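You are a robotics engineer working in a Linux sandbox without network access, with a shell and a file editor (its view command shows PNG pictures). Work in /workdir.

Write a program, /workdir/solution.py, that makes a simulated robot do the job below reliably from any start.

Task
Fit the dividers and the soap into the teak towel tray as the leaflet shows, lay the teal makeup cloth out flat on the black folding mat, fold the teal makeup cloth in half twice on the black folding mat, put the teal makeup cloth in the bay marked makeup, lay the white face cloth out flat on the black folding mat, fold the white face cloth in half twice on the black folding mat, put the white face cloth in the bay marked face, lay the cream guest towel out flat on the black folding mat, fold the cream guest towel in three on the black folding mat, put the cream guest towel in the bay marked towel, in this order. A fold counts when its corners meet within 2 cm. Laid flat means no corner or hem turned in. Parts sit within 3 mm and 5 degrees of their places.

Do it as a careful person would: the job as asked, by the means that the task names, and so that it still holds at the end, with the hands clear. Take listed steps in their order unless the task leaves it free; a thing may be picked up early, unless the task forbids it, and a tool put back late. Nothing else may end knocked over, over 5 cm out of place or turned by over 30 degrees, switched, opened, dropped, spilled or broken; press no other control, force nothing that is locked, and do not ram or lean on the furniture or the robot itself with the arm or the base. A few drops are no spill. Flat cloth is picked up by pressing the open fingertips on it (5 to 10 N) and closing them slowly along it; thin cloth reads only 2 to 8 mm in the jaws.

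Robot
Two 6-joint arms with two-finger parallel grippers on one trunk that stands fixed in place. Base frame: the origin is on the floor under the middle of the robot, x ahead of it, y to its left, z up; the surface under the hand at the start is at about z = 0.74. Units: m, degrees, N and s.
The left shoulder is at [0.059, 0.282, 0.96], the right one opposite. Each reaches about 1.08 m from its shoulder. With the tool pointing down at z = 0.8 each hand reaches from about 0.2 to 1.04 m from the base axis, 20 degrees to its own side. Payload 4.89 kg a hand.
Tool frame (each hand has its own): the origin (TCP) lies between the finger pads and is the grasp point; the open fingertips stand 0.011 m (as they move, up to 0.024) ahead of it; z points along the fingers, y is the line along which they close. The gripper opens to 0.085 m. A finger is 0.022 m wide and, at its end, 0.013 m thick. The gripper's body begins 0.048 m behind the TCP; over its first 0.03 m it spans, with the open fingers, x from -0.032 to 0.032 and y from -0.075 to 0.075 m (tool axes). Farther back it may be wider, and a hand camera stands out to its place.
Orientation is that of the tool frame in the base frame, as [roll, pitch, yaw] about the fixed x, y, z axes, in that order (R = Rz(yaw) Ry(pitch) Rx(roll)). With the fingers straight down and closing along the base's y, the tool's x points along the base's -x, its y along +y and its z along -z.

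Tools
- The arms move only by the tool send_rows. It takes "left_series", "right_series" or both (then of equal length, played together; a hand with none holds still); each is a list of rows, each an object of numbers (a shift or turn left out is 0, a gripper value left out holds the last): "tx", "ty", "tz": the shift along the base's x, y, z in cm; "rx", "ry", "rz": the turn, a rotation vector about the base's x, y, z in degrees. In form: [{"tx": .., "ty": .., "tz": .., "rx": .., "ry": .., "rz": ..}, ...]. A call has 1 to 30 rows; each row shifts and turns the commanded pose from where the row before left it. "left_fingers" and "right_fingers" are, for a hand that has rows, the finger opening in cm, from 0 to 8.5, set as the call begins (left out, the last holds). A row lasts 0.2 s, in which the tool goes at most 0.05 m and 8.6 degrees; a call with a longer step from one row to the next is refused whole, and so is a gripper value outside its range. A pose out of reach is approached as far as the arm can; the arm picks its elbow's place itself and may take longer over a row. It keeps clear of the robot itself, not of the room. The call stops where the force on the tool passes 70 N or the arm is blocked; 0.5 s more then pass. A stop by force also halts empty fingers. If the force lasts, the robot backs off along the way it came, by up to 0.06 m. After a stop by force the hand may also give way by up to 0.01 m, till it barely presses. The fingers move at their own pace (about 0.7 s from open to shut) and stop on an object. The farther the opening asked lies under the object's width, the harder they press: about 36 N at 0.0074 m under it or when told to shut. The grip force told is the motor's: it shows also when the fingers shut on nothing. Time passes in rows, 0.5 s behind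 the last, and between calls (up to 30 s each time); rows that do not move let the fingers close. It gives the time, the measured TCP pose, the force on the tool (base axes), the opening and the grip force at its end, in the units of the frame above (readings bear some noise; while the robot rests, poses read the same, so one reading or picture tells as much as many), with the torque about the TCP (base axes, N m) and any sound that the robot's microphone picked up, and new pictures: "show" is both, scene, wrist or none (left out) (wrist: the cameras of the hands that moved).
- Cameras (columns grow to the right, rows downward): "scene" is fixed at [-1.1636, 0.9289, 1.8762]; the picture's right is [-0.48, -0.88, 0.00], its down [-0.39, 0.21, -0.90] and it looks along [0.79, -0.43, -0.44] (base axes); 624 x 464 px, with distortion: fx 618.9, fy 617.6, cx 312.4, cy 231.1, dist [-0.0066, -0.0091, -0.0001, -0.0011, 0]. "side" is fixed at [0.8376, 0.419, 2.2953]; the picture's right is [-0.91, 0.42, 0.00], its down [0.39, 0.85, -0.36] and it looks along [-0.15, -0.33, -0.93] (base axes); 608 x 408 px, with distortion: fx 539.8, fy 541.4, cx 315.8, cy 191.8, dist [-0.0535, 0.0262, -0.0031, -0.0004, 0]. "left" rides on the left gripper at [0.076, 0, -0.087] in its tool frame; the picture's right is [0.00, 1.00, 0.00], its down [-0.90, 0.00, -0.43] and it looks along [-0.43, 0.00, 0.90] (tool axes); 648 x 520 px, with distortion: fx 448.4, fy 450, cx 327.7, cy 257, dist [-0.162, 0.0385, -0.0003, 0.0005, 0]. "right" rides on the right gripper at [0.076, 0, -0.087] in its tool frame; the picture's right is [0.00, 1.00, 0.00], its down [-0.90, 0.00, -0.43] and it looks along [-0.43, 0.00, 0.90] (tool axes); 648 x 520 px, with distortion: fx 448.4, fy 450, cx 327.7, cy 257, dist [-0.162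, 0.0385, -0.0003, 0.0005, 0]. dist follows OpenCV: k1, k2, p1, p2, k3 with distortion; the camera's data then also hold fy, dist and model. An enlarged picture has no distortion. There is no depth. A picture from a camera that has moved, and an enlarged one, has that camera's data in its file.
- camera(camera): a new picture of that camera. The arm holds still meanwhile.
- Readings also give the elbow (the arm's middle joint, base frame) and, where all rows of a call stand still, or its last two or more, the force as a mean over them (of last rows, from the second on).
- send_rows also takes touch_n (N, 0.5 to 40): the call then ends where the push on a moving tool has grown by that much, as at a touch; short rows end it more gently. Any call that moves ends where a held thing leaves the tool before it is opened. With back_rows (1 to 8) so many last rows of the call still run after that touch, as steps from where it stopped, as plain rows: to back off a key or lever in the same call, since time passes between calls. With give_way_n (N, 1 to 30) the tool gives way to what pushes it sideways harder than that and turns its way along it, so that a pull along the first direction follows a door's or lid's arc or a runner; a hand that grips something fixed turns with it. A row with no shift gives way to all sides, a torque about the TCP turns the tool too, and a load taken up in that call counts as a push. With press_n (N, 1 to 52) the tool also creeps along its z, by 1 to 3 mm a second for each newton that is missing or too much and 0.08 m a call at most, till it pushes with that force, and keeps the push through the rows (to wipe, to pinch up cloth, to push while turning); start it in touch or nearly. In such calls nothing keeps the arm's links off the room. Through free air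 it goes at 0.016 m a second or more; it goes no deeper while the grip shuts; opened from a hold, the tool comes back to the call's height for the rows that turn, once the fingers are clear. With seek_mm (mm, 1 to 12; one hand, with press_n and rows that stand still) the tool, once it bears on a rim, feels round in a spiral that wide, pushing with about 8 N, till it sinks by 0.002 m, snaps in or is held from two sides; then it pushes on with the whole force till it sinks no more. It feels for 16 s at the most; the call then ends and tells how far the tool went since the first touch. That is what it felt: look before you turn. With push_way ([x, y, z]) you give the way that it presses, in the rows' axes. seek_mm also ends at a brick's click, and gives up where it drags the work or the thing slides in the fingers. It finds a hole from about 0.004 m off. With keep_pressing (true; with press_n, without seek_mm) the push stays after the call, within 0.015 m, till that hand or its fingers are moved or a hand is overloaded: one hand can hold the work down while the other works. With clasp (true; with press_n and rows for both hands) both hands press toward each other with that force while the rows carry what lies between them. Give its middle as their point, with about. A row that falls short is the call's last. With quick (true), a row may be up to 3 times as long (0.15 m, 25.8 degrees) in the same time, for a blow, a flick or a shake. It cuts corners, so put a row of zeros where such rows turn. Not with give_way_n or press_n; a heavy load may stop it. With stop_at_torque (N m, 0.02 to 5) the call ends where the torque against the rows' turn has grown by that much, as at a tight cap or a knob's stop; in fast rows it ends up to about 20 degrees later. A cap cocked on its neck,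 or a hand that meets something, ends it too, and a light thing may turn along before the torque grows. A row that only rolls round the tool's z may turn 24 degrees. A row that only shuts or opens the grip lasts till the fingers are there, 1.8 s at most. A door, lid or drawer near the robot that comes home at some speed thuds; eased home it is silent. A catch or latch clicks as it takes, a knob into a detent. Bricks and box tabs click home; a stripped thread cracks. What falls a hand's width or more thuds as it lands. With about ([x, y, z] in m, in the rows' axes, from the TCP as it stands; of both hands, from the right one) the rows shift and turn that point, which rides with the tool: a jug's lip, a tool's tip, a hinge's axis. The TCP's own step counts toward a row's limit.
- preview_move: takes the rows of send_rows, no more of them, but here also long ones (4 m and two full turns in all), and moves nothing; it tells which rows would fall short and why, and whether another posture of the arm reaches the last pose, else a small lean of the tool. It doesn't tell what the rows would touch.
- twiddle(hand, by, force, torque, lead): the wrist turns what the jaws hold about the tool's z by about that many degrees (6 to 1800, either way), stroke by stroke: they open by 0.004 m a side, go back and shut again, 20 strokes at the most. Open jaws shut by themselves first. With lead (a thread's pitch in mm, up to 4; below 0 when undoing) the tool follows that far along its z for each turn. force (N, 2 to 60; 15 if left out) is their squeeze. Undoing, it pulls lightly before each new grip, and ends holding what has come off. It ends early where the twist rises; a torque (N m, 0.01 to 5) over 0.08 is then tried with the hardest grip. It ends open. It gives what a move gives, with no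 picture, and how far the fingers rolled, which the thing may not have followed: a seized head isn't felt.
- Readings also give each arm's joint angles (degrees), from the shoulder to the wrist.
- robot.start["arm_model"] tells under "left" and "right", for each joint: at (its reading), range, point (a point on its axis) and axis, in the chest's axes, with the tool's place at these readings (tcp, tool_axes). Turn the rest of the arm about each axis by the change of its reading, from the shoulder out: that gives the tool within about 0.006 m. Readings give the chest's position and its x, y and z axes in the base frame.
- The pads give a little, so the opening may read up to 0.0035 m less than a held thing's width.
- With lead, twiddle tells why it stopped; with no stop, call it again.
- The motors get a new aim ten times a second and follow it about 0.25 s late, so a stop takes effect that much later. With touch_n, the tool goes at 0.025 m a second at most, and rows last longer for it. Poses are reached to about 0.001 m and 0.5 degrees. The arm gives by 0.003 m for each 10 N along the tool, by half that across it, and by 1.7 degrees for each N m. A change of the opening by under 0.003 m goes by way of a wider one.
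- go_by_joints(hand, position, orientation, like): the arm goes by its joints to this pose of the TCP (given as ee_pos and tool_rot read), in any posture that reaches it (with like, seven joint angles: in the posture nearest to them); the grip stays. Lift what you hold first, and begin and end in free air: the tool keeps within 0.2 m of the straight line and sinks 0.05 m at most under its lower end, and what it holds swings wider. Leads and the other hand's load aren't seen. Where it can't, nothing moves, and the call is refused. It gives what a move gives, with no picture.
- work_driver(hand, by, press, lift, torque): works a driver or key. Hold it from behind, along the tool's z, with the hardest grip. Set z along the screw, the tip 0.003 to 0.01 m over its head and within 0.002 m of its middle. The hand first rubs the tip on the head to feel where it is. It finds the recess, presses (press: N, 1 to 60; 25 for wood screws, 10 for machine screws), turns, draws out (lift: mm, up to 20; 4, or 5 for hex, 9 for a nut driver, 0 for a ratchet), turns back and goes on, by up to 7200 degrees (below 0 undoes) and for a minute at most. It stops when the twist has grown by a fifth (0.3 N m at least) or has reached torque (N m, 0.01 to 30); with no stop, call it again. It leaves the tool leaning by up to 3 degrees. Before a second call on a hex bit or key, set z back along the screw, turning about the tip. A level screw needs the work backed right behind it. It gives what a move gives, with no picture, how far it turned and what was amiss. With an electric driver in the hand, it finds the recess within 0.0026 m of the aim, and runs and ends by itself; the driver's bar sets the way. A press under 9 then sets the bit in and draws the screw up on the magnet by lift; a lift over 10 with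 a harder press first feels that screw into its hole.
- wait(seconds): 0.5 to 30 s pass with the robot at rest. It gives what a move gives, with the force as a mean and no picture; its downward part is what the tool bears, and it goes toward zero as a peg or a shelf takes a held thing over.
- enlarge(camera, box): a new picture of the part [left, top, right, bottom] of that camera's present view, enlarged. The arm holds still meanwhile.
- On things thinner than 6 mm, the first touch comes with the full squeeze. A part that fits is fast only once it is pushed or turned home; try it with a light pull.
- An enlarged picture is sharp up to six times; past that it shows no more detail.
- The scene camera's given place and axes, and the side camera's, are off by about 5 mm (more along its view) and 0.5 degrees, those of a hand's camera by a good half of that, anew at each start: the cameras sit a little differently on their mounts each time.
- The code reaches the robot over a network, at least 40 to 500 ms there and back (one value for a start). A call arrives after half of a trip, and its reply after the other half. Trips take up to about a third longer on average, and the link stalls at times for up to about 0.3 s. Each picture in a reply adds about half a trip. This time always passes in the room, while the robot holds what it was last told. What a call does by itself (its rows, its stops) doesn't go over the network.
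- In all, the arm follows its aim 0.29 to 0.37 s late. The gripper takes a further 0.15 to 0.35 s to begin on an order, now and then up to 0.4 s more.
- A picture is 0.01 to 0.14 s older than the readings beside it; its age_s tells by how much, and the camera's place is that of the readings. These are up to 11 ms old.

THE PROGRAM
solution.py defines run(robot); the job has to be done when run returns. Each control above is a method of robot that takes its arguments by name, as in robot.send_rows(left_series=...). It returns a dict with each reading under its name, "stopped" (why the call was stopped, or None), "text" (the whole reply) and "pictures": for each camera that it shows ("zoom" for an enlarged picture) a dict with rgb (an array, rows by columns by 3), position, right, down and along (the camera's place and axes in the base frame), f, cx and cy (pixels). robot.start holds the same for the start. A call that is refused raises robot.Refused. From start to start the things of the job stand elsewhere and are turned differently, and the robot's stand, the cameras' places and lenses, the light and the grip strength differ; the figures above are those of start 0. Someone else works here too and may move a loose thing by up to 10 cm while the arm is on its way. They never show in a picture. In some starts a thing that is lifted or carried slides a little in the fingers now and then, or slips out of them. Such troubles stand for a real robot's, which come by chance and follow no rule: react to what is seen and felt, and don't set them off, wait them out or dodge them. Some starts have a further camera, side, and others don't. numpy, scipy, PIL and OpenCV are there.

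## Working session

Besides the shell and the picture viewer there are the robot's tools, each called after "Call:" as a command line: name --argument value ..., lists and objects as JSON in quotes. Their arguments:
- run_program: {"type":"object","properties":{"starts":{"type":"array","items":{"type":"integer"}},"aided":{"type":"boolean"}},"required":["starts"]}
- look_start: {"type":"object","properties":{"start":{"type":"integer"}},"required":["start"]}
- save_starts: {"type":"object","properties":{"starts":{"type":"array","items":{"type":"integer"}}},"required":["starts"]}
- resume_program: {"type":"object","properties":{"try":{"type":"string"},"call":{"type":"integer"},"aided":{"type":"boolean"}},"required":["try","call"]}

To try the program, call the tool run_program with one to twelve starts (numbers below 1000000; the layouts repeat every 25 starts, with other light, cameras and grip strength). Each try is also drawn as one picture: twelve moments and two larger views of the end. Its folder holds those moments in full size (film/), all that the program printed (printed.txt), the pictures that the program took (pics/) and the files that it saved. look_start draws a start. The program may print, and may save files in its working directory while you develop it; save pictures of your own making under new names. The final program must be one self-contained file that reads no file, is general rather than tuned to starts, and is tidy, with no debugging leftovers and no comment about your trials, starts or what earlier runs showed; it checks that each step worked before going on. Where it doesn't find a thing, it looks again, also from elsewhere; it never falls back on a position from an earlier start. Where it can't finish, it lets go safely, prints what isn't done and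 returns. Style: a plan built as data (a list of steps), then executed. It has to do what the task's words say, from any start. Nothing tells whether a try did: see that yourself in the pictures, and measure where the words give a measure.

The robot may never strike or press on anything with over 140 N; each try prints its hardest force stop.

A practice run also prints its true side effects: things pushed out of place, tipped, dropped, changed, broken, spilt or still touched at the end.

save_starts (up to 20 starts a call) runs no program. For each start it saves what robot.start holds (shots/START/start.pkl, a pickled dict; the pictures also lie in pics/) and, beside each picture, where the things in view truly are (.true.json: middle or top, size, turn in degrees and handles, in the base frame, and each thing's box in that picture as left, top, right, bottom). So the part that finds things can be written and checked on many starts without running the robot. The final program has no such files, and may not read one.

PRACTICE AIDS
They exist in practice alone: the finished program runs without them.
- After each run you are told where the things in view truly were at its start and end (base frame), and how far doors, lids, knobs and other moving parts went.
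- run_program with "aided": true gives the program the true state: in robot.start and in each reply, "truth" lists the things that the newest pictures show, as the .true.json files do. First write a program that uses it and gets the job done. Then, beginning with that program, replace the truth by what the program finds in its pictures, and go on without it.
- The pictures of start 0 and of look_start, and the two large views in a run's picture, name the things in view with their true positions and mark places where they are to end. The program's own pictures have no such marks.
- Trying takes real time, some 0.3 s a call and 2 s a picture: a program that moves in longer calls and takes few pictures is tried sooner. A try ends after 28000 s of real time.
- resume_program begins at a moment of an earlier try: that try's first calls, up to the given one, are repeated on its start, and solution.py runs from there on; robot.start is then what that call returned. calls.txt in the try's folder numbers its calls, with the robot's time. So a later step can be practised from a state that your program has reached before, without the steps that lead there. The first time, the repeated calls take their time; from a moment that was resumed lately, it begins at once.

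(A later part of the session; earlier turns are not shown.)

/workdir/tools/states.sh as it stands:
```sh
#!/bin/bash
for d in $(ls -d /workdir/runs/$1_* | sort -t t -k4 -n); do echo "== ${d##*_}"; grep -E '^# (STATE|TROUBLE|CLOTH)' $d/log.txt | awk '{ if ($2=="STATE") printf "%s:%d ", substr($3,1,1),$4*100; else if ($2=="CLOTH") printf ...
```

View /workdir/v/a.png

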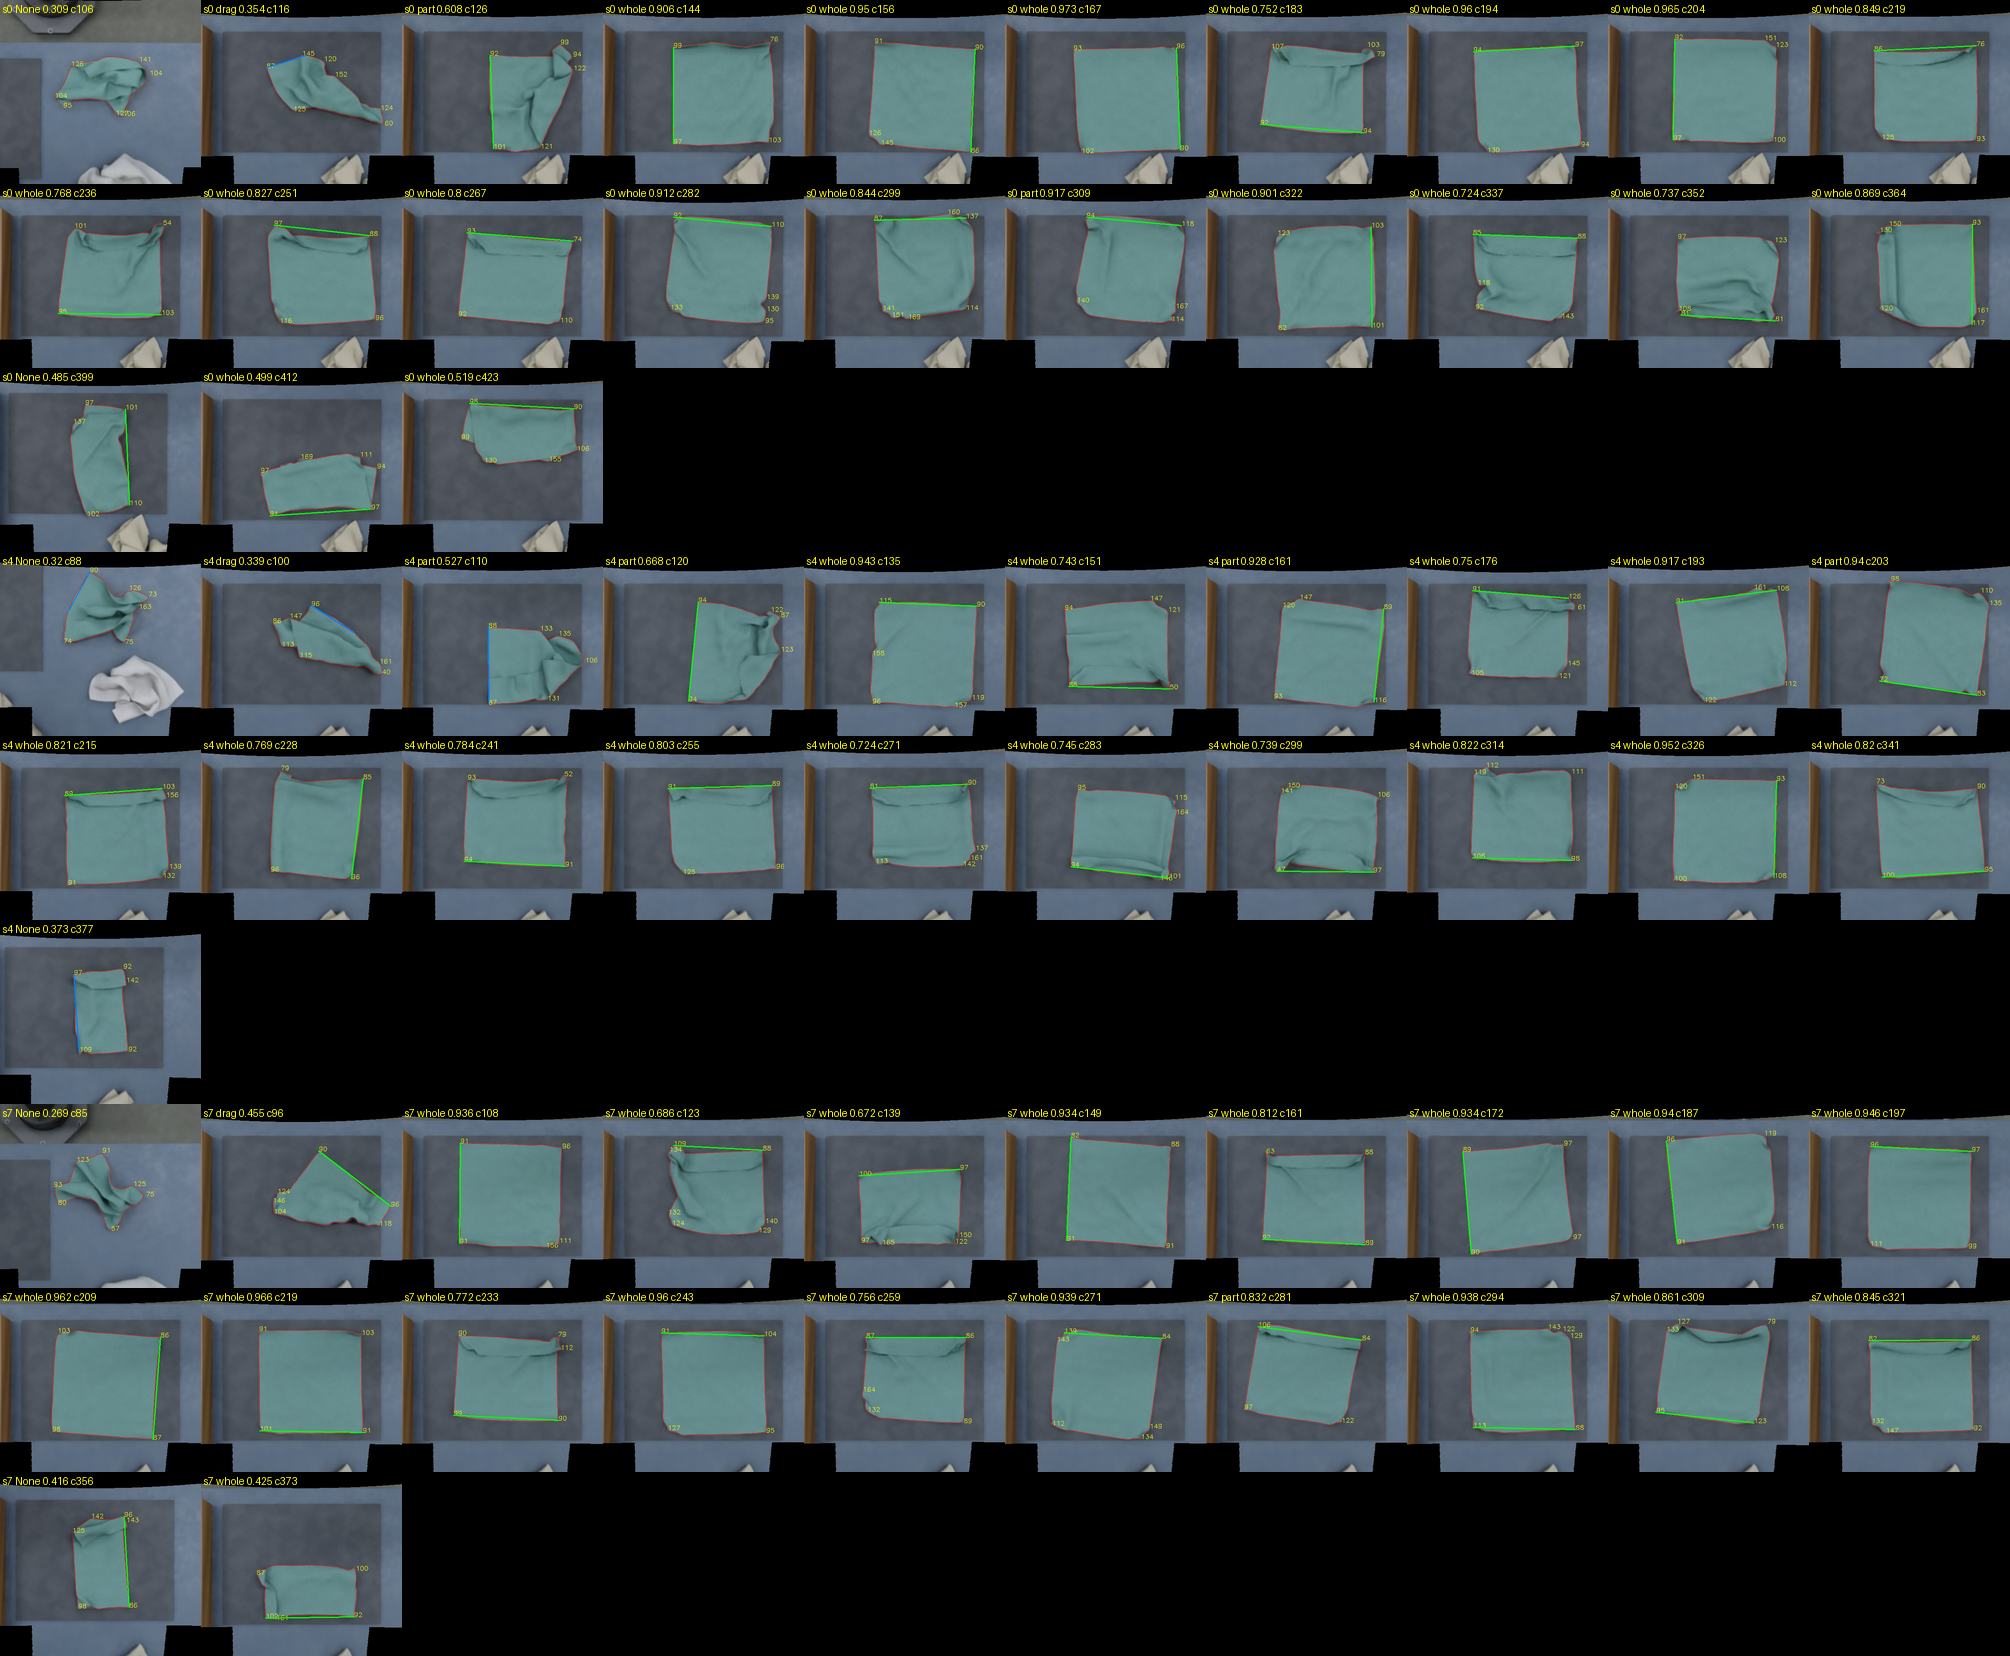

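```bash
cd /workdir; cat > tools/tab.py <<'E'
import sys,glob,re,collections,numpy as np
pre=sys.argv[1]; res=collections.defaultdict(list)
for d in glob.glob(f'/workdir/runs/{pre}_start*'):
    prev=None; tag=None; st=''
    for l in open(d+'/log.txt'):
        w=l.split()
        if l.startswith('# CLOTH'): cur=w[2]
        elif l.startswith('# spread'):
            m=re.search(r"'tag': '?([\w.]+)",l); tag=m.group(1) if m else '?'; st=''
        elif l.startswith('# stretched'): st=w[2][0]
        elif l.startswith('# STATE'):
            if w[2]=='whole' and prev>0.68: res[tag,cur].append(f'{float(w[3])*100:.0f}{st}')
            prev=float(w[3])
for k in sorted(res): print(k,' '.join(sorted(res[k])))
E
python tools/tab.py 020; cat dev/p1_motion.py
```

```text
('diagdrop', 'cream') 64F 75F 75F 78 78F 78F 79 81T 86F
('diagdrop', 'teal') 66 67T 67T 68T 69F 71T 72 72T 74T 74T 75T 76 76T 77 77T 79 80 80T 81 81F 88T
('diagsweep', 'cream') 74 75T 76 77T 80 81F 88 90T 91 91 95 95 95F
('diagsweep', 'teal') 69 72 74 75T 77 77T 78 79 82 83 83 84T 85 85 86 86T 91 93 94 94
('par15drop', 'cream') 72 80T 95 98
('par15drop', 'teal') 71T 72T 74T 85 86 86 86T 87F 94 94T 95 95T 95T 95T 96 96 96 96F 97
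('par15sweep', 'cream') 84 90 98 98T
('par15sweep', 'teal') 77T 90T 92T 94T 96 96 96T 97 97
('par24drop', 'cream') 64T 81 84T 89T 90T 95T
('par24drop', 'teal') 79T 82T 84T 95 96 97
('par24sweep', 'cream') 81 96T 97
('par24sweep', 'teal') 82T 93 96
import itertools

import cv2
import numpy as np
from scipy import ndimage, optimize, spatial
from scipy.spatial.transform import Rotation

HANDS = ("left", "right")
SIDE = {"left": 1, "right": -1}
OTHER = {"left": "right", "right": "left"}

# The robot (m).
TIP = 0.024                                  # shut fingertips ahead of the TCP
WRIST = 0.242                                # wrist centre behind the TCP
ARM_LENGTH = 0.805                           # usable distance from shoulder to first wrist joint
LENS = np.array([0.076, 0.0, -0.087])        # hand camera in the tool frame
WIDE = 0.085
LEANS = [s * t for t in (0, 2, 4, 6, 8, 10, 13, 16, 20, 24, 28, 32) for s in (1, -1)][1:]
FINGERS_DOWN = Rotation.from_euler("xyz", [180, 0, 180], degrees=True)


def note(*a):
    pass


def draw(*a, **k):
    pass


def snap(*a, **k):
    pass


class Trouble(Exception):
    """A move or a check went wrong; the step may be tried again."""


class Short(Trouble):
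    """An arm did not get as far as it was told to."""


# ---------------------------------------------------------------- geometry

def unit(v):
    return np.asarray(v, float) / max(np.linalg.norm(v), 1e-9)


def heading(v):
    return np.degrees(np.arctan2(v[1], v[0]))


def way(angle):
    return np.array([np.cos(np.radians(angle)), np.sin(np.radians(angle))])


def across(v):
    return np.array([-v[1], v[0]])


def wrap(angle, period=360):
    return (angle + period / 2) % period - period / 2


def pose(xy, z, yaw=0.0, lean=(0.0, 0.0)):
    """Fingertip point, turn about the vertical and the level way the fingers lean (degrees).

    At yaw 0 the jaws close along y and the camera is on the robot's side of the hand."""
    return np.array([xy[0], xy[1], z, yaw, lean[0], lean[1]], float)


def shifted(q, xy=(0.0, 0.0), z=0.0):
    return q + pose(xy, z)


def rotation_of(q):
    return (Rotation.from_rotvec([q[5], -q[4], 0], degrees=True)
            * Rotation.from_euler("z", q[3], degrees=True) * FINGERS_DOWN)


def tcp_of(q):
    return q[:3] - rotation_of(q).apply([0, 0, TIP])


def shoulder(hand):
    return np.array([0.06, 0.42 * SIDE[hand], 0.96])


def wrist_of(hand, q):
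    """Wrist centre, second and first wrist joint, and the shoulder joint in the forearm's plane."""
    axis = rotation_of(q).apply([0, 0, 1])
    wrist = q[:3] - (WRIST + TIP) * axis
    out = (wrist - shoulder(hand))[:2]
    turn = heading(out) + SIDE[hand] * np.degrees(np.arcsin(min(1, 0.134 / np.linalg.norm(out))))
    normal = np.append(across(way(turn)), 0)
    second = wrist - 0.1 * unit(np.cross(axis, normal))
    return wrist, second, second + 0.134 * SIDE[hand] * normal, shoulder(hand)


def arm_stretch(hand, q):
    first, root = wrist_of(hand, q)[2:]
    return np.linalg.norm(first - root)


def arm_spheres(hand, q):
    """Rows of (x, y, z, radius) that roughly fill the hand, its camera and plug, the wrist and the forearm."""
    wrist, second, first, root = wrist_of(hand, q)
    half = (first - root) / 2
    up = unit(np.cross(half, np.cross([0, 0, 1], half)))
    elbow = root + half + up * np.sqrt(max(0, 0.41 ** 2 - half @ half))
    x, y, z = rotation_of(q).as_matrix().T
    body = q[:3] - 0.09 * z
    links = [(q[:3] - 0.01 * z, body, 0.016), (body - 0.04 * y, body + 0.04 * y, 0.03), (body, wrist - 0.02 * z, 0.042),
             (body, tcp_of(q) + LENS[0] * x + LENS[2] * z, 0.028), (body - 0.034 * x, body - 0.034 * x - 0.05 * z, 0.016),
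             (wrist, second, 0.055), (second, first, 0.055), (first, elbow, 0.05)]
    return np.vstack([np.c_[np.linspace(a, b, 7), np.full(7, radius)] for a, b, radius in links])


def gap_between(a, b):
    return (spatial.distance.cdist(a[:, :3], b[:, :3]) - a[:, 3:] - b[:, 3]).min()


def arm_gap(poses):
    """The room left between the two arms."""
    return gap_between(*(arm_spheres(h, poses[h]) for h in HANDS))


def wrist_roll(hand, q):
    """The angle of the arm's last joint."""
    wrist, second = wrist_of(hand, q)[:2]
    return q[3] + wrap(heading(rotation_of(q).inv().apply(second - wrist)) - q[3])


def in_reach(hand, q, length=ARM_LENGTH):
    return arm_stretch(hand, q) < length and abs(wrist_roll(hand, q)) < 168


def leaned(hand, q, along=None, length=ARM_LENGTH):
    """The pose, leaned just far enough to be in reach (away from the shoulder, or along a line)."""
    out = unit(q[:2] - shoulder(hand)[:2])
    step = out if along is None else along * np.sign(along @ out)
    q = q.copy()
    for _ in range(45):
        if arm_stretch(hand, q) < length:
            break
        q[4:] += step
    return q


def paired(poses, lines=None, above=0.0):
    """Both poses, leaned as little as will keep them in reach and clear of each other.

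    Each hand leans along its line only. The poses stay good that far above. None if no lean will do."""
    def usable(h, q):
        return in_reach(h, q) and in_reach(h, shifted(q, z=above))

    if all(usable(h, q) for h, q in poses.items()) and arm_gap(poses) > 0.015:
        return poses
    apart = unit(poses["left"][:2] - poses["right"][:2])
    choices = []
    for h in HANDS:
        ways = [lines[h]] if lines else [apart, unit(poses[h][:2] - shoulder(h)[:2])]
        tried = [(t * t, poses[h] + pose((0, 0), 0, 0, t * w)) for w in ways for t in LEANS]
        choices.append([(cost, q, arm_spheres(h, q)) for cost, q in tried if usable(h, q)])
    for left, right in sorted(itertools.product(*choices), key=lambda pair: pair[0][0] + pair[1][0]):
        if gap_between(left[2], right[2]) > 0.015:
            return {"left": left[1], "right": right[1]}


# ---------------------------------------------------------------- moving

class Arms:
    """Moves both hands through fingertip poses and keeps the newest readings."""

    def __init__(self, robot):
        self.robot = robot
        self.reading = robot.start
        self.aim = {h: pose((0, 0), 0) for h in HANDS}
        for h in HANDS:
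            self.aim[h] = self.measured(h)

    def call(self, name, **arguments):
        try:
            reply = getattr(self.robot, name)(**arguments)
        except self.robot.Refused as refusal:
            raise Trouble(f"{name} was refused: {refusal}")
        if "left_ee_pos" in reply:
            self.reading = reply
        return reply

    def tool(self, hand):
        return (np.array(self.reading[hand + "_ee_pos"]),
                Rotation.from_euler("xyz", self.reading[hand + "_tool_rot"], degrees=True))

    def measured(self, hand):
        tcp, turn = self.tool(hand)
        axis = turn.apply([0, 0, 1])
        lean = unit(axis[:2]) * np.degrees(np.arccos(np.clip(-axis[2], -1, 1)))
        upright = Rotation.from_rotvec([-lean[1], lean[0], 0], degrees=True) * turn
        yaw = heading(-upright.apply([1, 0, 0]))
        yaw = self.aim[hand][3] + wrap(yaw - self.aim[hand][3])
        tip = tcp + TIP * axis
        return pose(tip, tip[2], yaw, lean)

    def width(self, hand):
        return self.reading[hand + "_grip_width"]

    def force(self, hand):
        return np.array(self.reading[hand + "_force"])

    def go(self, paths, speed=0.24, fingers=None, rest=0, **options):
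        """Takes each hand through its list of poses, in step. Returns whether a touch ended it."""
        paths = {h: np.atleast_2d(p) for h, p in paths.items()}
        still = {h: (p == self.aim[h]).all() for h, p in paths.items()}
        track = {h: [self.aim[h] if still[h] else self.measured(h)] for h in paths}
        for i in range(max(len(p) for p in paths.values())):
            legs = {h: (track[h][-1], p[min(i, len(p) - 1)]) for h, p in paths.items()}
            count = 1
            for a, b in legs.values():
                turn = np.hypot(b[3] - a[3], np.linalg.norm(b[4:] - a[4:]))
                length = np.linalg.norm(b[:3] - a[:3])
                count = max(count, turn / 8, length / (0.2 * speed),
                            (length + TIP * np.radians(np.linalg.norm(b[4:] - a[4:]))) / 0.049)
            for h, (a, b) in legs.items():
                track[h] += list(np.linspace(a, b, int(np.ceil(count)) + 1)[1:])
        for poses in track.values():
            poses += [poses[-1]] * rest
        total = len(next(iter(track.values()))) - 1
        size = int(np.ceil(total / np.ceil(total / 30)))
        for first in range(0, total, size):
            part = {h: poses[first:first + size + 1] for h, poses in track.items()}
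            arguments = {h + "_series": [row_between(a, b) for a, b in zip(p, p[1:])] for h, p in part.items()}
            arguments.update({h + "_fingers": round(100 * w, 2) for h, w in (fingers or {}).items() if first == 0})
            stopped = self.call("send_rows", **arguments, **options)["stopped"]
            astray = False
            for h, p in part.items():
                self.aim[h] = p[-1]
                now = self.measured(h)
                off = np.linalg.norm(now[:3] - p[-1][:3]) > 0.012 or np.abs(now[3:] - p[-1][3:]).max() > 4
                if stopped or off or "press_n" in options:
                    self.aim[h] = now
                astray |= off and "press_n" not in options
            if stopped and "as much as was asked" in stopped:
                return True
            if stopped:
                raise Trouble(stopped)
            if astray:
                snap("short", arguments)
                raise Short("an arm fell short of its aim")
        return False

    def travel(self, goals, **options):
        """A free move by the first route on which the arms keep clear of each other; tried higher up if it fails."""
        end = {**self.aim, **goals}
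        for rise in (0, 0.08, 0.16):
            now = dict(self.aim)
            high = {h: leaned(h, pose(q, min(q[2] + rise, 1.1), q[3])) for h, q in now.items()} if rise else now
            wide = [{h: shifted(q[h], (-0.04, 0.13 * SIDE[h])) for h in HANDS} for q in (high, end)]
            routes = [[end], [{**high, "left": end["left"]}, end], [{**high, "right": end["right"]}, end],
                      [wide[1], end], [*wide, end]]

            def room(route):
                return min(arm_gap({h: a[h] + t * (b[h] - a[h]) for h in HANDS})
                           for a, b in zip([high] + route, route) for t in np.linspace(0.1, 1, 8))

            route = next((r for r in routes if room(r) > 0.015 + rise / 2), None) or max(routes, key=room)
            try:
                return self.go({h: [stop[h] for stop in [high] * bool(rise) + route] for h in HANDS}, **options)
            except Short:
                if rise > 0.1:
                    raise

    def settle(self, hand, q):
        """Repeats a short move until the hand reads as standing just there."""
        for _ in range(4):
            self.go({hand: q + 1e-9 * (self.aim[hand] == q)}, speed=0.08, rest=1)
            miss = self.measured(hand) - q
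            note("settle", 1000 * miss[:3], miss[3:])
            if np.abs(miss[:3]).max() < 0.0005 and np.abs(miss[3:]).max() < 0.2:
                break

    def clear_away(self):
        """Opens the hands and lifts them, as far as they will go."""
        for attempt in (lambda: self.stay(HANDS, fingers={h: min(WIDE, self.width(h) + 0.015) for h in HANDS}),
                        *(lambda h=h: self.go({h: leaned(h, shifted(self.aim[h], z=max(0, 0.9 - self.aim[h][2])))})
                          for h in HANDS)):
            try:
                attempt()
            except Trouble:
                pass

    def stay(self, hands, rows=1, **options):
        return self.go({h: self.aim[h] for h in hands}, rest=rows - 1, **options)


def row_between(a, b):
    shift = 100 * (tcp_of(b) - tcp_of(a))
    turn = (rotation_of(b) * rotation_of(a).inv()).as_rotvec(degrees=True)
    return {k: round(float(v), 4) for k, v in zip(("tx", "ty", "tz", "rx", "ry", "rz"), (*shift, *turn))}
```

```bash
cd /workdir; grep -n "def spread" -A48 dev/old_p5c.txt | head -120; grep -n "def plan_spread" -A36 dev/old_p5c.txt; bash tools/states.sh 017 | cut -c1-300
```

```text
276:    def spread(self, cloth, hem, opening, hold, route):
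277-        arms = self.arms
278-        note("spread", hem.start, hem.end, round(hem.length, 3), hem.whole, round(hold.angle), hold.twists, hold.forward, V)
279-        self.pinch(route[0], opening, hem.inward, 1.5 * bool(hem.worth))
280-        cloth.place = self.mat
281-        arms.go(tracks(route[1:4]), rest=3)
282-        arms.go(tracks(route[4:]), speed=0.16)
283-        self.led = hold.forward
284-        if hem.whole and V.get("rel") == "sweep":
285-            self.brush_out(hold.forward, 0.004)
286-        else:
287-            self.let_go(HANDS, 0.05)
288-
289-    def unfold(self, cloth, blob, afresh):
290-        """One move that should leave the cloth flatter; returns its kind."""
291-        self.blob = blob
292-        hems = hems_of(blob, cloth)
293-        for hem in hems:
294-            hem.worth += 0.05 * dice.random() + 0.15 * (cloth is CREAM and hem.whole and hem.length > 0.29)
295-            if self.led is not None:
296-                hem.worth += -0.3 * (hem.inward @ self.led < -0.7) + 0.04 * (hem.whole and hem.inward @ self.led > 0.7)
297-        hems = [hem for hem in sorted(hems, key=lambda hem: -hem.worth) if hem.worth > 0.1][:4]
298-        far = max(itertools.combinations([c.point + 0.01 * c.inward for c in corners_of(blob)], 2),
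299-                  key=lambda pair: np.linalg.norm(pair[0] - pair[1]) + 0.03 * dice.random(), default=None)
300-        if far and np.linalg.norm(far[0] - far[1]) > 0.2 and self.last != "stretch":
301-            hems.append(Hem(*far, False, None))
302-        for hem in () if afresh else hems:
303-            opening = V.get("w", 0.034) if hem.worth else 0.044
304-            try:
305-                hold, route = self.plan_spread(cloth, hem, opening)
306-            except Trouble:
307-                note("no route", hem.start, hem.end)
308-                continue
309-            self.spread(cloth, hem, opening, hold, route)
310-            return "whole" if hem.whole else "part" if hem.worth else "stretch"
311-        self.led = None
312-        self.drag_out(cloth, blob)
313-        return "drag"
314-
315-    def on_mat(self, sheet):
316-        return (np.abs(sheet.corners - self.mat) < MAT_HALF + 0.008).all()
317-
318-    def lay_flat(self, cloth, moves=30):
319-        self.last, self.led, best, stalls = None, None, 0.0, 0
320-        for _ in range(moves):
321-            blob = self.look(cloth)
322-            sheet, spread = Sheet(blob), blob.area / cloth.size.prod()
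323-            note("STATE", self.last, round(spread, 3), 1000 * sheet.sides, 1000 * sheet.diagonals, 1000 * sheet.dents(), 1000 * (sheet.middle - self.mat))
324-            if sheet.is_flat(cloth) and self.on_mat(sheet):
251:    def plan_spread(self, cloth, hem, opening):
252-        """How to hang the cloth from two points of a hem and trail it onto the mat, its other face up."""
253-        drop = cloth.size[np.argmax(np.abs(cloth.size - hem.length))] if hem.whole else 0.9 * np.linalg.norm(cloth.size)
254-        spare = MAT_HALF[1] - hem.length / 2 - 0.018
255-        lane = self.lane(min(spare, 0.03 * hem.whole), min(spare, 0.07))
256-        angle = 90 + (0 if hem.whole else np.clip(1.1 * heading(self.mat), -25, 25))
257-
258-        def stations(hold):
259-            hold.forward = f = way(angle - 90) * np.sign(way(hold.angle - 90) @ hem.inward)
260-            end = lane + f * (drop / 2 - 0.04)
261-            start = end - f * min(drop + 0.02, drop / 2 + 0.16)
262-            return [(hold.middle + 0.3 * drop * hem.inward, MAT + 0.7 * drop, hold.angle, 0.008),
263-                    ((hold.middle + start) / 2, MAT + drop + 0.03, (hold.angle + angle) / 2, 0.008),
264-                    (start, MAT + drop + 0.01, angle, 0.003), (end - 0.05 * f, MAT + 0.05, angle, 0.003),
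265-                    (end, MAT + (0.01 if hem.whole and V.get("rel") == "sweep" else 0.028), angle, 0.003)]
266-
267-        inset = np.clip(0.1 * hem.length, 0.013, 0.024)
268-        ends = [p + inset * s * hem.along for p, s in ((hem.start, 1), (hem.end, -1))]
269-        if hem.worth:
270-            ends = [self.blob.exit(p + 0.02 * hem.inward, -hem.inward) + (opening / 2 - BEYOND) * hem.inward for p in ends]
271-        hold, route = best_route(*ends, stations)
272-        if not all(self.clears_tray(q) for q in route[0].values()):
273-            raise Trouble("the hem lies too near the tray")
274-        return hold, route
275-
276-    def spread(self, cloth, hem, opening, hold, route):
277-        arms = self.arms
278-        note("spread", hem.start, hem.end, round(hem.length, 3), hem.whole, round(hold.angle), hold.twists, hold.forward, V)
279-        self.pinch(route[0], opening, hem.inward, 1.5 * bool(hem.worth))
280-        cloth.place = self.mat
281-        arms.go(tracks(route[1:4]), rest=3)
282-        arms.go(tracks(route[4:]), speed=0.16)
283-        self.led = hold.forward
284-        if hem.whole and V.get("rel") == "sweep":
285-            self.brush_out(hold.forward, 0.004)
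286-        else:
287-            self.let_go(HANDS, 0.05)
== start0

teal: N:30 d:39 p:59 p:61 w:96 [fold_twice its aim] 
white: N:32 d:40 p:62 p:92 p:88 p:78 p:72 p:84 p:90 p:70 p:96 [lay_flat lie flat] [fold_twice its aim] [stow in sight] 
cream: N:35 w:35 p:95 s:42 p:55 p:89 p:77 p:69 p:73 p:72 d:39 [lay_flat lie flat] [stow in sight] 
== start1
[fit has moved] 
teal: N:24 d:26 d:42 [stopped measured one] d:42 d:38 d:40 d:41 d:39 d:29 d:36 d:30 [lay_flat lie flat] [fold_twice cloth there] 
white: N:35 d:49 p:63 p:59 w:96 
cream: N:23 d:35 d:31 p:48 d:32 p:46 p:37 d:39 d:43 d:43 p:69 [lay_flat lie flat] [fold_in_three cloth there] [stow in sight] 
== start11

teal: N:27 d:45 p:69 w:95 [fold_twice its aim] 
white: N:33 d:52 p:68 p:91 w:96 [fold_twice its aim] [stow in sight] 
cream: N:38 p:41 w:74 w:72 w:74 w:74 w:73 d:29 s:36 d:26 s:33 [lay_flat lie flat] [stow in sight] 
== start14

teal: N:23 d:31 p:63 s:54 w:95 
white: N:33 d:47 p:83 w:85 w:97 
cream: N:24 d:34 d:44 d:51 p:72 w:93 w:98 w:88 p:97 w:97 w:96 [lay_flat lie flat] [stow in sight] 
== start15
[fit go down] 
teal: N:21 d:47 p:67 p:79 p:80 w:96 [fold_twice its aim] 
white: N:31 d:56 p:92 w:90 w:91 w:94 w:95 [fold_twice its aim] 
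cream: N:33 d:28 d:36 p:71 p:81 p:78 p:77 w:95 w:96 
== start19

teal: N:27 d:34 p:41 s:34 d:29 p:40 p:38 p:62 p:70 p:67 s:42 [lay_flat lie flat] [fold_twice cloth there] 
white: N:35 d:54 p:61 p:68 [stopped measured one] p:70 p:93 w:90 w:95 [stow measured one] 
cream: N:18 p:20 p:23 d:45 p:54 p:49 w:72 w:68 w:73 w:64 w:71 [lay_flat lie flat] [fold_in_three cloth there] 
== start2

teal: N:27 d:45 p:68 w:96 
white: N:34 d:35 s:41 d:39 d:39 p:60 w:65 w:94 w:96 
cream: N:27 d:32 d:32 d:34 d:35 d:36 s:51 d:48 w:59 p:52 d:41 [lay_flat lie flat] 
== start3

teal: N:28 d:39 p:52 p:73 w:95 [fold_twice its aim] 
white: N:34 d:56 p:65 w:97 [fold_twice its aim] 
cream: N:25 d:42 p:58 w:95 w:91 p:95 w:96 w:96 w:94 w:94 w:97 [lay_flat lie flat] [stow in sight] 
== start4
[fit the fingers] 
teal: N:32 d:39 s:44 d:42 s:45 p:62 p:52 w:78 w:95 w:87 w:94 [lay_flat lie flat] [fold_twice its aim] 
white: N:34 d:49 p:56 w:63 w:95 w:92 w:95 [fold_twice its aim] 
cream: N:26 d:27 d:38 s:47 p:52 p:72 p:69 p:55 p:69 p:62 d:49 [lay_flat lie flat] [stow in sight] 
== start6

teal: N:22 d:29 p:31 s:36 p:35 s:84 w:95 w:95 w:96 [fold_twice its aim] 
white: N:30 d:38 p:33 p:32 p:50 w:54 p:47 p:57 w:92 w:93 w:96 [lay_flat lie flat] 
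== start7

teal: N:27 d:39 p:54 w:92 w:96 
white: N:32 d:45 p:54 w:85 w:98 
cream: N:27 d:30 s:45 d:36 p:93 p:87 p:96 w:96 w:96 w:98 
== start9

teal: N:26 d:25 p:27 p:57 w:95 w:85 w:95 [fold_twice its aim] 
white: N:32 d:40 p:71 p:78 w:94 w:96 [stow in sight] 
cream: N:29 d:28 p:41 p:30 s:45 p:48 p:52 p:39 p:56 p:68 s:29 [lay_flat lie flat] 
```

```bash
cd /workdir; cat dev/p2_vision.py dev/p3_eyes.py
```

```text
# ---------------------------------------------------------------- seeing

TABLE = 0.74

# Hand-camera pixels that the open fingers and the gripper cover, as parts of the picture's size.
GRIPPER_SHADOW = [[(0, 0.76), (0.10, 0.68), (0.19, 0.58), (0.29, 0.58), (0.30, 0.72), (0.24, 0.96), (0, 1)],
                  [(1, 0.76), (0.91, 0.68), (0.82, 0.58), (0.72, 0.58), (0.70, 0.72), (0.77, 0.96), (1, 1)],
                  [(0, 0.95), (1, 0.95), (1, 1), (0, 1)]]


class View:
    """One picture with its camera. Colours are (brightness, red, blue) logs against the table's."""

    def __init__(self, picture, mount=np.zeros(6)):
        self.rgb = picture["rgb"]
        self.told = (np.array(picture["position"], float),
                     Rotation.from_matrix([picture["right"], picture["down"], picture["along"]]))
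        self.place, self.axes = self.camera(mount)
        self.focal = np.array([picture["f"], picture.get("fy", picture["f"])], float)
        self.centre = np.array([picture["cx"], picture["cy"]], float)
        self.dist = np.array(picture.get("dist", np.zeros(5)), float)
        self.size = np.array(self.rgb.shape[1::-1])
        hidden = np.zeros(self.rgb.shape[:2], np.uint8)
        for outline in GRIPPER_SHADOW:
            cv2.fillPoly(hidden, [(np.array(outline) * self.size).astype(np.int32)], 1)
        self.clear = hidden == 0
        smooth = log_colours(cv2.GaussianBlur(self.rgb.astype(np.float32), (0, 0), 3))[self.clear]
        smooth = smooth[smooth[:, 0] > np.log(35)]
        table = np.median(smooth[smooth[:, 2] >= np.quantile(smooth[:, 2], 0.85)], axis=0)
        table = np.median(smooth[np.abs(smooth - table)[:, 1:].max(1) < 0.045], axis=0)
        self.colour = log_colours(cv2.GaussianBlur(self.rgb.astype(np.float32), (0, 0), 0.7)) - table

    def camera(self, mount):
        """The camera's place and axes, corrected by a shift and a turn on its mount."""
        place, turn = self.told
        return place + turn.inv().apply(mount[:3]), (Rotation.from_rotvec(mount[3:]) * turn).as_matrix()

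    def pixels(self, points):
        local = (np.asarray(points, float) - self.place) @ self.axes.T
        x, y = np.moveaxis(local[..., :2] / np.maximum(local[..., 2:], 1e-3), -1, 0)
        k1, k2, p1, p2, k3 = self.dist
        r = np.minimum(x * x + y * y, 2.0)
        gain = 1 + r * (k1 + r * (k2 + r * k3))
        bent = np.stack([x * gain + 2 * p1 * x * y + p2 * (r + 2 * x * x),
                         y * gain + p1 * (r + 2 * y * y) + 2 * p2 * x * y], -1)
        return bent * self.focal + self.centre

    def sample(self, points):
        """Colours at a grid of points in space, and whether each is in clear view."""
        uv = self.pixels(points).astype(np.float32)
        colour = cv2.remap(self.colour, uv, None, cv2.INTER_LINEAR)
        return colour, cv2.remap(self.clear.astype(np.uint8), uv, None, cv2.INTER_NEAREST) > 0

    def edges(self, points, outward, contrast, reach):
        """Where the contrast falls most steeply near each point: which points have such an edge, and its rays."""
        steps = np.linspace(-reach - 0.002, reach + 0.002, 2 * int((reach + 0.002) / 0.00025) + 1)
        lines = points[:, None] + steps[:, None] * outward[:, None]
        shade = cv2.remap(self.rgb.astype(np.float32) @ np.float32(contrast), self.pixels(lines).astype(np.float32),
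                          None, cv2.INTER_CUBIC)
        pixel = np.linalg.norm(points.mean(0) - self.place) / self.focal[0]
        fall = -ndimage.gaussian_filter1d(shade, max(2, 0.9 * pixel / 0.00025), axis=1, order=1)
        best = 6 + fall[:, 6:-6].argmax(1)
        before, peak, after = (fall[np.arange(len(points)), best + k] for k in (-1, 0, 1))
        offset = steps[best] + 0.00025 * np.clip((after - before) / (4 * peak - 2 * before - 2 * after + 1e-9), -1, 1)
        good = self.sample(lines)[1].all(1) & (peak * pixel / 0.00025 > 3.5) & (peak >= np.maximum(before, after))
        return good, ((points + offset[:, None] * outward - self.place) @ self.axes.T)[good]


def log_colours(rgb):
    r, g, b = np.moveaxis(np.log(rgb + 2), -1, 0)
    return np.stack([g, r - g, b - g], -1)


class Chart:
    """A view redrawn from straight above on a level plane: rows run along x, columns along y."""

    def __init__(self, view, middle, half, z, cell=0.001):
        self.cell = cell
        self.origin = np.asarray(middle, float) - half
        rows, columns = (2 * np.asarray(half) / cell).astype(int)
        self.xy = self.origin + cell * np.moveaxis(np.mgrid[:rows, :columns], 0, -1)
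        colour, self.seen = view.sample(np.dstack([self.xy, np.full((rows, columns), z)]))
        self.light, self.red, self.blue = np.moveaxis(colour, -1, 0)

    def box(self, middle, half, yaw=0.0):
        d = self.xy - middle
        return (np.abs(d @ way(yaw)) < half[0]) & (np.abs(d @ way(yaw + 90)) < half[1])

    def blobs(self, mask, least, trim=0.003, bridge=0.003):
        """The mask's filled patches of at least that area, the largest first."""
        mask = (mask & self.seen).astype(np.uint8)
        for operation, size in ((cv2.MORPH_OPEN, trim), (cv2.MORPH_CLOSE, bridge)):
            n = int(size / self.cell) | 1
            mask = cv2.morphologyEx(mask, operation, cv2.getStructuringElement(cv2.MORPH_ELLIPSE, (n, n)))
        contours = cv2.findContours(mask, cv2.RETR_EXTERNAL, cv2.CHAIN_APPROX_NONE)[0]
        found = [Blob(self, c) for c in contours if cv2.contourArea(c) * self.cell ** 2 > least]
        return sorted(found, key=lambda blob: -blob.area)


class Blob:
    """A patch on a chart; its outline runs anticlockwise as seen from above."""

    def __init__(self, chart, contour):
        self.chart = chart
        self.mask = cv2.drawContours(np.zeros(chart.seen.shape, np.uint8), [contour], -1, 1, -1) > 0
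        self.area = self.mask.sum() * chart.cell ** 2
        self.middle = chart.xy[self.mask].mean(0)
        points = chart.origin + chart.cell * contour[:, 0, ::-1]
        if cv2.contourArea(points.astype(np.float32), True) < 0:
            points = points[::-1]
        points = ndimage.gaussian_filter1d(points, 1.0, axis=0, mode="wrap")
        ring = np.vstack([points, points[:1]])
        walked = np.append(0, np.cumsum(np.linalg.norm(np.diff(ring, axis=0), axis=1)))
        marks = np.arange(0, walked[-1], 0.001)
        self.outline = np.stack([np.interp(marks, walked, ring[:, k]) for k in (0, 1)], -1)
        self.whole = not (self.mask & ~ndimage.binary_erosion(chart.seen, iterations=3)).any()

    def covers(self, xy):
        i, j = np.round((xy - self.chart.origin) / self.chart.cell).astype(int)
        return 0 <= i < self.mask.shape[0] and 0 <= j < self.mask.shape[1] and self.mask[i, j]

    def exit(self, start, direction):
        """The last point of the outline on a line through the start."""
        near = self.outline[np.abs((self.outline - start) @ across(direction)) < 0.004]
        return start + direction * ((near - start) @ direction).max(initial=0)

    def rectangle(self):
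        """Corners of the tightest rectangle round the patch, anticlockwise."""
        corners = cv2.boxPoints(cv2.minAreaRect((1000 * self.outline).astype(np.float32))) / 1000
        return corners.astype(float)[np.argsort([heading(c - corners.mean(0)) for c in corners])]


def is_wood(c):
    return (c.red > 0.17) & (c.red - c.blue > 0.47)


def is_teal(c):
    return (c.red < -0.06) & (c.red + c.blue < -0.2)


def is_pale(c):
    return (c.red > 0.07) & (c.red < 0.36) & (c.blue < -0.08) & (c.light - 1.5 * c.blue > 0.25)


def yellowish(c, margin):
    core = ndimage.binary_opening(is_pale(c) & (cv2.GaussianBlur(c.blue, (0, 0), 2) < -0.205), iterations=7)
    return ndimage.binary_dilation(core, iterations=margin)


def is_white(c):
    return is_pale(c) & ~yellowish(c, 6)


def is_cream(c):
    return is_pale(c) & (c.blue > -0.6) & yellowish(c, 25)


class Corner:
    """A bend in an outline: its point and angle, and how far the outline runs straight from it."""

    def __init__(self, outline, index):
        self.index = index
        self.point = outline[index]
        self.reach = [straight_run(outline, index, s) for s in (1, -1)]
        lines = []
        for s, run in zip((1, -1), self.reach):
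            points = outline[(index + s * np.arange(5, np.clip(run - 8, 16, 45))) % len(outline)]
            along = np.linalg.svd(points - points.mean(0))[2][0]
            lines.append((points.mean(0), along * np.sign(along @ (points[-1] - points[0]))))
        (a, u), (b, v) = lines
        self.angle = np.degrees(np.arccos(np.clip(u @ v, -1, 1)))
        self.inward = unit(u + v)
        meet = a + u * ((b - a) @ across(v)) / (u @ across(v) or 1e-9)
        self.blunt = np.linalg.norm(meet - self.point)
        if self.blunt < 0.008:
            self.point = meet


def straight_run(outline, index, step, slack=0.005):
    """How many millimetres the outline keeps straight from one of its points."""
    points = outline[(index + step * np.arange(min(450, len(outline) // 2))) % len(outline)] - outline[index]
    for run in range(12, len(points), 2):
        if np.abs(points[:run] @ across(unit(points[run]))).max() > slack + 0.012 * 0.001 * run:
            return run
    return len(points)


def corners_of(blob, span=16):
    """The outward bends of a patch's outline, in order."""
    p = blob.outline
    ahead, behind = np.roll(p, -span, 0) - p, np.roll(p, span, 0) - p
    angle = np.degrees(np.arctan2(ahead[:, 0] * behind[:, 1] - ahead[:, 1] * behind[:, 0],
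                                  (ahead * behind).sum(1))) % 360
    sharpest = ndimage.minimum_filter1d(angle, 2 * span - 5, mode="wrap")
    return [Corner(p, i) for i in np.flatnonzero((angle == sharpest) & (angle < 150))]



class Box:
    """An upright box: its middle and turn on the table, its half sizes and the heights of its foot and top."""

    def __init__(self, middle, yaw, half, foot, top):
        self.middle, self.yaw, self.half, self.foot, self.top = np.array(middle, float), yaw, np.array(half), foot, top
        self.support = 0.0

    def at(self, along, aside=0.0):
        return self.middle + along * way(self.yaw) + aside * way(self.yaw + 90)

    def distance(self, xy):
        local = np.array([way(self.yaw), way(self.yaw + 90)]) @ (xy - self.middle)
        return np.linalg.norm(np.maximum(np.abs(local) - self.half, 0))

    def silhouette(self, eye):
        """Points on the outline that the box shows to a camera, and the side that each belongs to."""
        points, sides = [], []
        for side in range(4):
            out, reach, span = way(self.yaw + 90 * side), self.half[side % 2], self.half[1 - side % 2]
            z = self.foot if (eye[:2] - self.middle) @ out > reach else self.top
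            for t in np.linspace(-1, 1, max(8, int(span / 0.003))) * (0.95 * span - 0.0015):
                points.append([*(self.middle + reach * out + t * across(out)), z])
                sides.append(side)
        return np.array(points), np.array(sides)

    def fit(self, views, contrast, reaches=(0.01, 0.004, 0.002), mounts=None):
        """Moves the box onto the edges that the views show.

        With mounts, one for each view, these are corrected too. Sets support: the part of the outline found."""
        free = [] if mounts is None else list({id(m): m for m in mounts}.values())
        for reach in reaches:
            found, total = [], 0
            for view in views:
                points, sides = self.silhouette(view.place)
                outward = np.c_[way(self.yaw + 90 * sides).T, np.zeros(len(sides))]
                good, rays = view.edges(points, outward, contrast, reach)
                found.append((rays, points[good, 2], sides[good]))
                total += view.sample(points[None])[1].sum()

            def misses(values):
                for k, mount in enumerate(free):
                    mount[:] = values[3 + 6 * k:9 + 6 * k] / 1000
                gaps = [(values[:3] - guess[:3]) / 100, values[3:] / 10]
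                for k, (view, (rays, z, sides)) in enumerate(zip(views, found)):
                    if free:
                        view.place, view.axes = view.camera(mounts[k])
                    sight = rays @ view.axes
                    xy = view.place[:2] + sight[:, :2] * ((z - view.place[2]) / sight[:, 2])[:, None]
                    out = way(values[2] + 90 * sides).T
                    gaps.append(((1000 * xy - values[:2]) * out).sum(1) - 1000 * self.half[sides % 2])
                return np.concatenate(gaps)

            guess = np.concatenate([1000 * self.middle, [self.yaw], *(1000 * m for m in free)])
            values = optimize.least_squares(misses, guess, loss="cauchy", f_scale=200 * reach, max_nfev=40).x
            self.gaps = misses(values)[len(values):]
            self.middle, self.yaw = values[:2] / 1000, values[2]
        self.support = (np.abs(self.gaps) < 1.2).sum() / max(total, 1)
        sides = np.concatenate([sides for _, _, sides in found])
        for side in (0, 1):
            ahead, behind = (self.gaps[sides == side + k] for k in (0, 2))
            if min(len(ahead), len(behind)) > 2:
                self.middle += way(self.yaw + 90 * side) * (np.median(ahead) - np.median(behind)) / 2000
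        return self


def best_place(chart, pattern, yaws, allowed=True):
    """Where a pattern suits the chart best: its score, middle and turn.

    The pattern lists masks, each with the half sizes of the rectangle it should fill and of a hole in that."""
    size = int(max(np.linalg.norm(outer) for _, outer, _ in pattern) / chart.cell) + 1
    xy = chart.cell * np.moveaxis(np.mgrid[-size:size + 1, -size:size + 1], 0, -1)
    best = (-1.0, None, None)
    for yaw in yaws:
        local = np.abs(xy @ np.array([way(yaw), way(yaw + 90)]).T)
        score = 0
        for mask, outer, hole in pattern:
            part = np.float32((local < outer).all(-1) & ~(local < hole).all(-1))
            score += cv2.filter2D(np.where(chart.seen, mask, np.float32(0.5)), -1, part / part.sum(),
                                  borderType=cv2.BORDER_CONSTANT)
        score = ndimage.uniform_filter(score, 3) * allowed / len(pattern)
        index = np.unravel_index(score.argmax(), score.shape)
        if score[index] > best[0]:
            best = (float(score[index]), chart.xy[index], float(yaw))
    return best


def ringed(mask, half, gap=0.0):
    """The pattern of a rectangle of that mask with none of it round about."""
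    return [(mask, half, 0), (~mask, np.add(half, gap + 0.01), np.add(half, gap))]


def is_mat(c):
    return (c.light < 0.05) & (np.abs(c.red - 0.12) < 0.07) & (np.abs(c.blue + 0.1) < 0.07)


MAT = 0.743
MAT_HALF = np.array([0.145, 0.19])
DARK_ON_BLUE = (0, -0.4, -0.6)
WOOD_ON_BLUE = (0.6, 0, -0.6)


def lookout(hand, target, distance, yaw=0.0, z=TABLE, slant=0.0):
    """The pose in reach from which the clear part of the hand's picture shows the target most steeply."""
    sight = np.array([-0.25, 0, 0.968])
    out = unit(np.asarray(target) - shoulder(hand)[:2])
    for tilt in range(0, 60, 2):
        q = pose((0, 0), 0, yaw, tilt * out + (slant - 14.5) * way(yaw))
        turn = rotation_of(q)
        q[:3] = np.append(target, z) - turn.apply(distance * sight + LENS - (0, 0, TIP))
        if arm_stretch(hand, q) < ARM_LENGTH - 0.01:
            break
    return q


class Eyes:
    """The two hand cameras, and the mat by which they are calibrated."""

    def __init__(self, arms):
        self.arms = arms
        self.mounts = {h: np.zeros(6) for h in HANDS}
        self.mat = np.array([0.6, 0.0])

    def parked(self, hand, *busy):
        """A pose beside the mat and beside the places where the other hand will be busy."""
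        aside = max(SIDE[hand] * xy[1] for xy in (self.mat, *busy)) + 0.42
        return pose((max(self.mat[0] - 0.2, 0.4), SIDE[hand] * min(aside, 0.75)), 1.02, -60 * SIDE[hand])

    def take(self, hand):
        return View(self.arms.call("camera", camera=hand)["pictures"][hand], self.mounts[hand])

    def view(self, hand, target, *how):
        self.arms.travel({hand: lookout(hand, target, *how), OTHER[hand]: self.parked(OTHER[hand], target)},
                         fingers={hand: WIDE})
        return self.take(hand)

    def find_mat(self):
        targets = [(0.55, 0.0), (0.6, -0.25), (0.6, 0.3)]
        for _ in range(7):
            target = targets.pop(0)
            targets.append(target)
            chart = Chart(self.view("left" if target[1] > -0.02 else "right", target, 0.62), target, (0.36, 0.52), MAT, 0.003)
            score, middle, yaw = best_place(chart, ringed(is_mat(chart), MAT_HALF), range(-12, 13, 3))
            note("mat", score, middle, yaw)
            if score > 0.7 and chart.seen[chart.box(middle, MAT_HALF + 0.02, yaw)].all():
                return Box(middle, yaw, MAT_HALF, TABLE, MAT)
            if score > 0.55 and np.linalg.norm(middle - target) > 0.02:
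                targets.insert(0, middle - (0.02, 0))
        raise Trouble("the mat is not in sight")

    def calibrate(self):
        """Finds the mat, and from several views of its edges how each camera sits on its hand."""
        mat = self.find_mat()
        self.mat = mat.middle
        shots = [(h, self.mat + (-0.03, aside * SIDE[h]), distance, yaw * SIDE[h]) for h in HANDS
                 for aside, distance, yaw in ((-0.09, 0.48, 35), (0.13, 0.40, -15), (0.14, 0.46, -100))]
        views = [self.view(*shot) for shot in shots]
        mat.fit(views, DARK_ON_BLUE, (0.016, 0.006, 0.003, 0.002), [self.mounts[shot[0]] for shot in shots])
        note("calibrated", mat.middle, mat.yaw, mat.support, np.median(np.abs(mat.gaps)), [1000 * m for m in self.mounts.values()])
        if mat.support < 0.5:
            raise Trouble("the mat's edges don't agree between the views")
        self.mat = mat.middle
```

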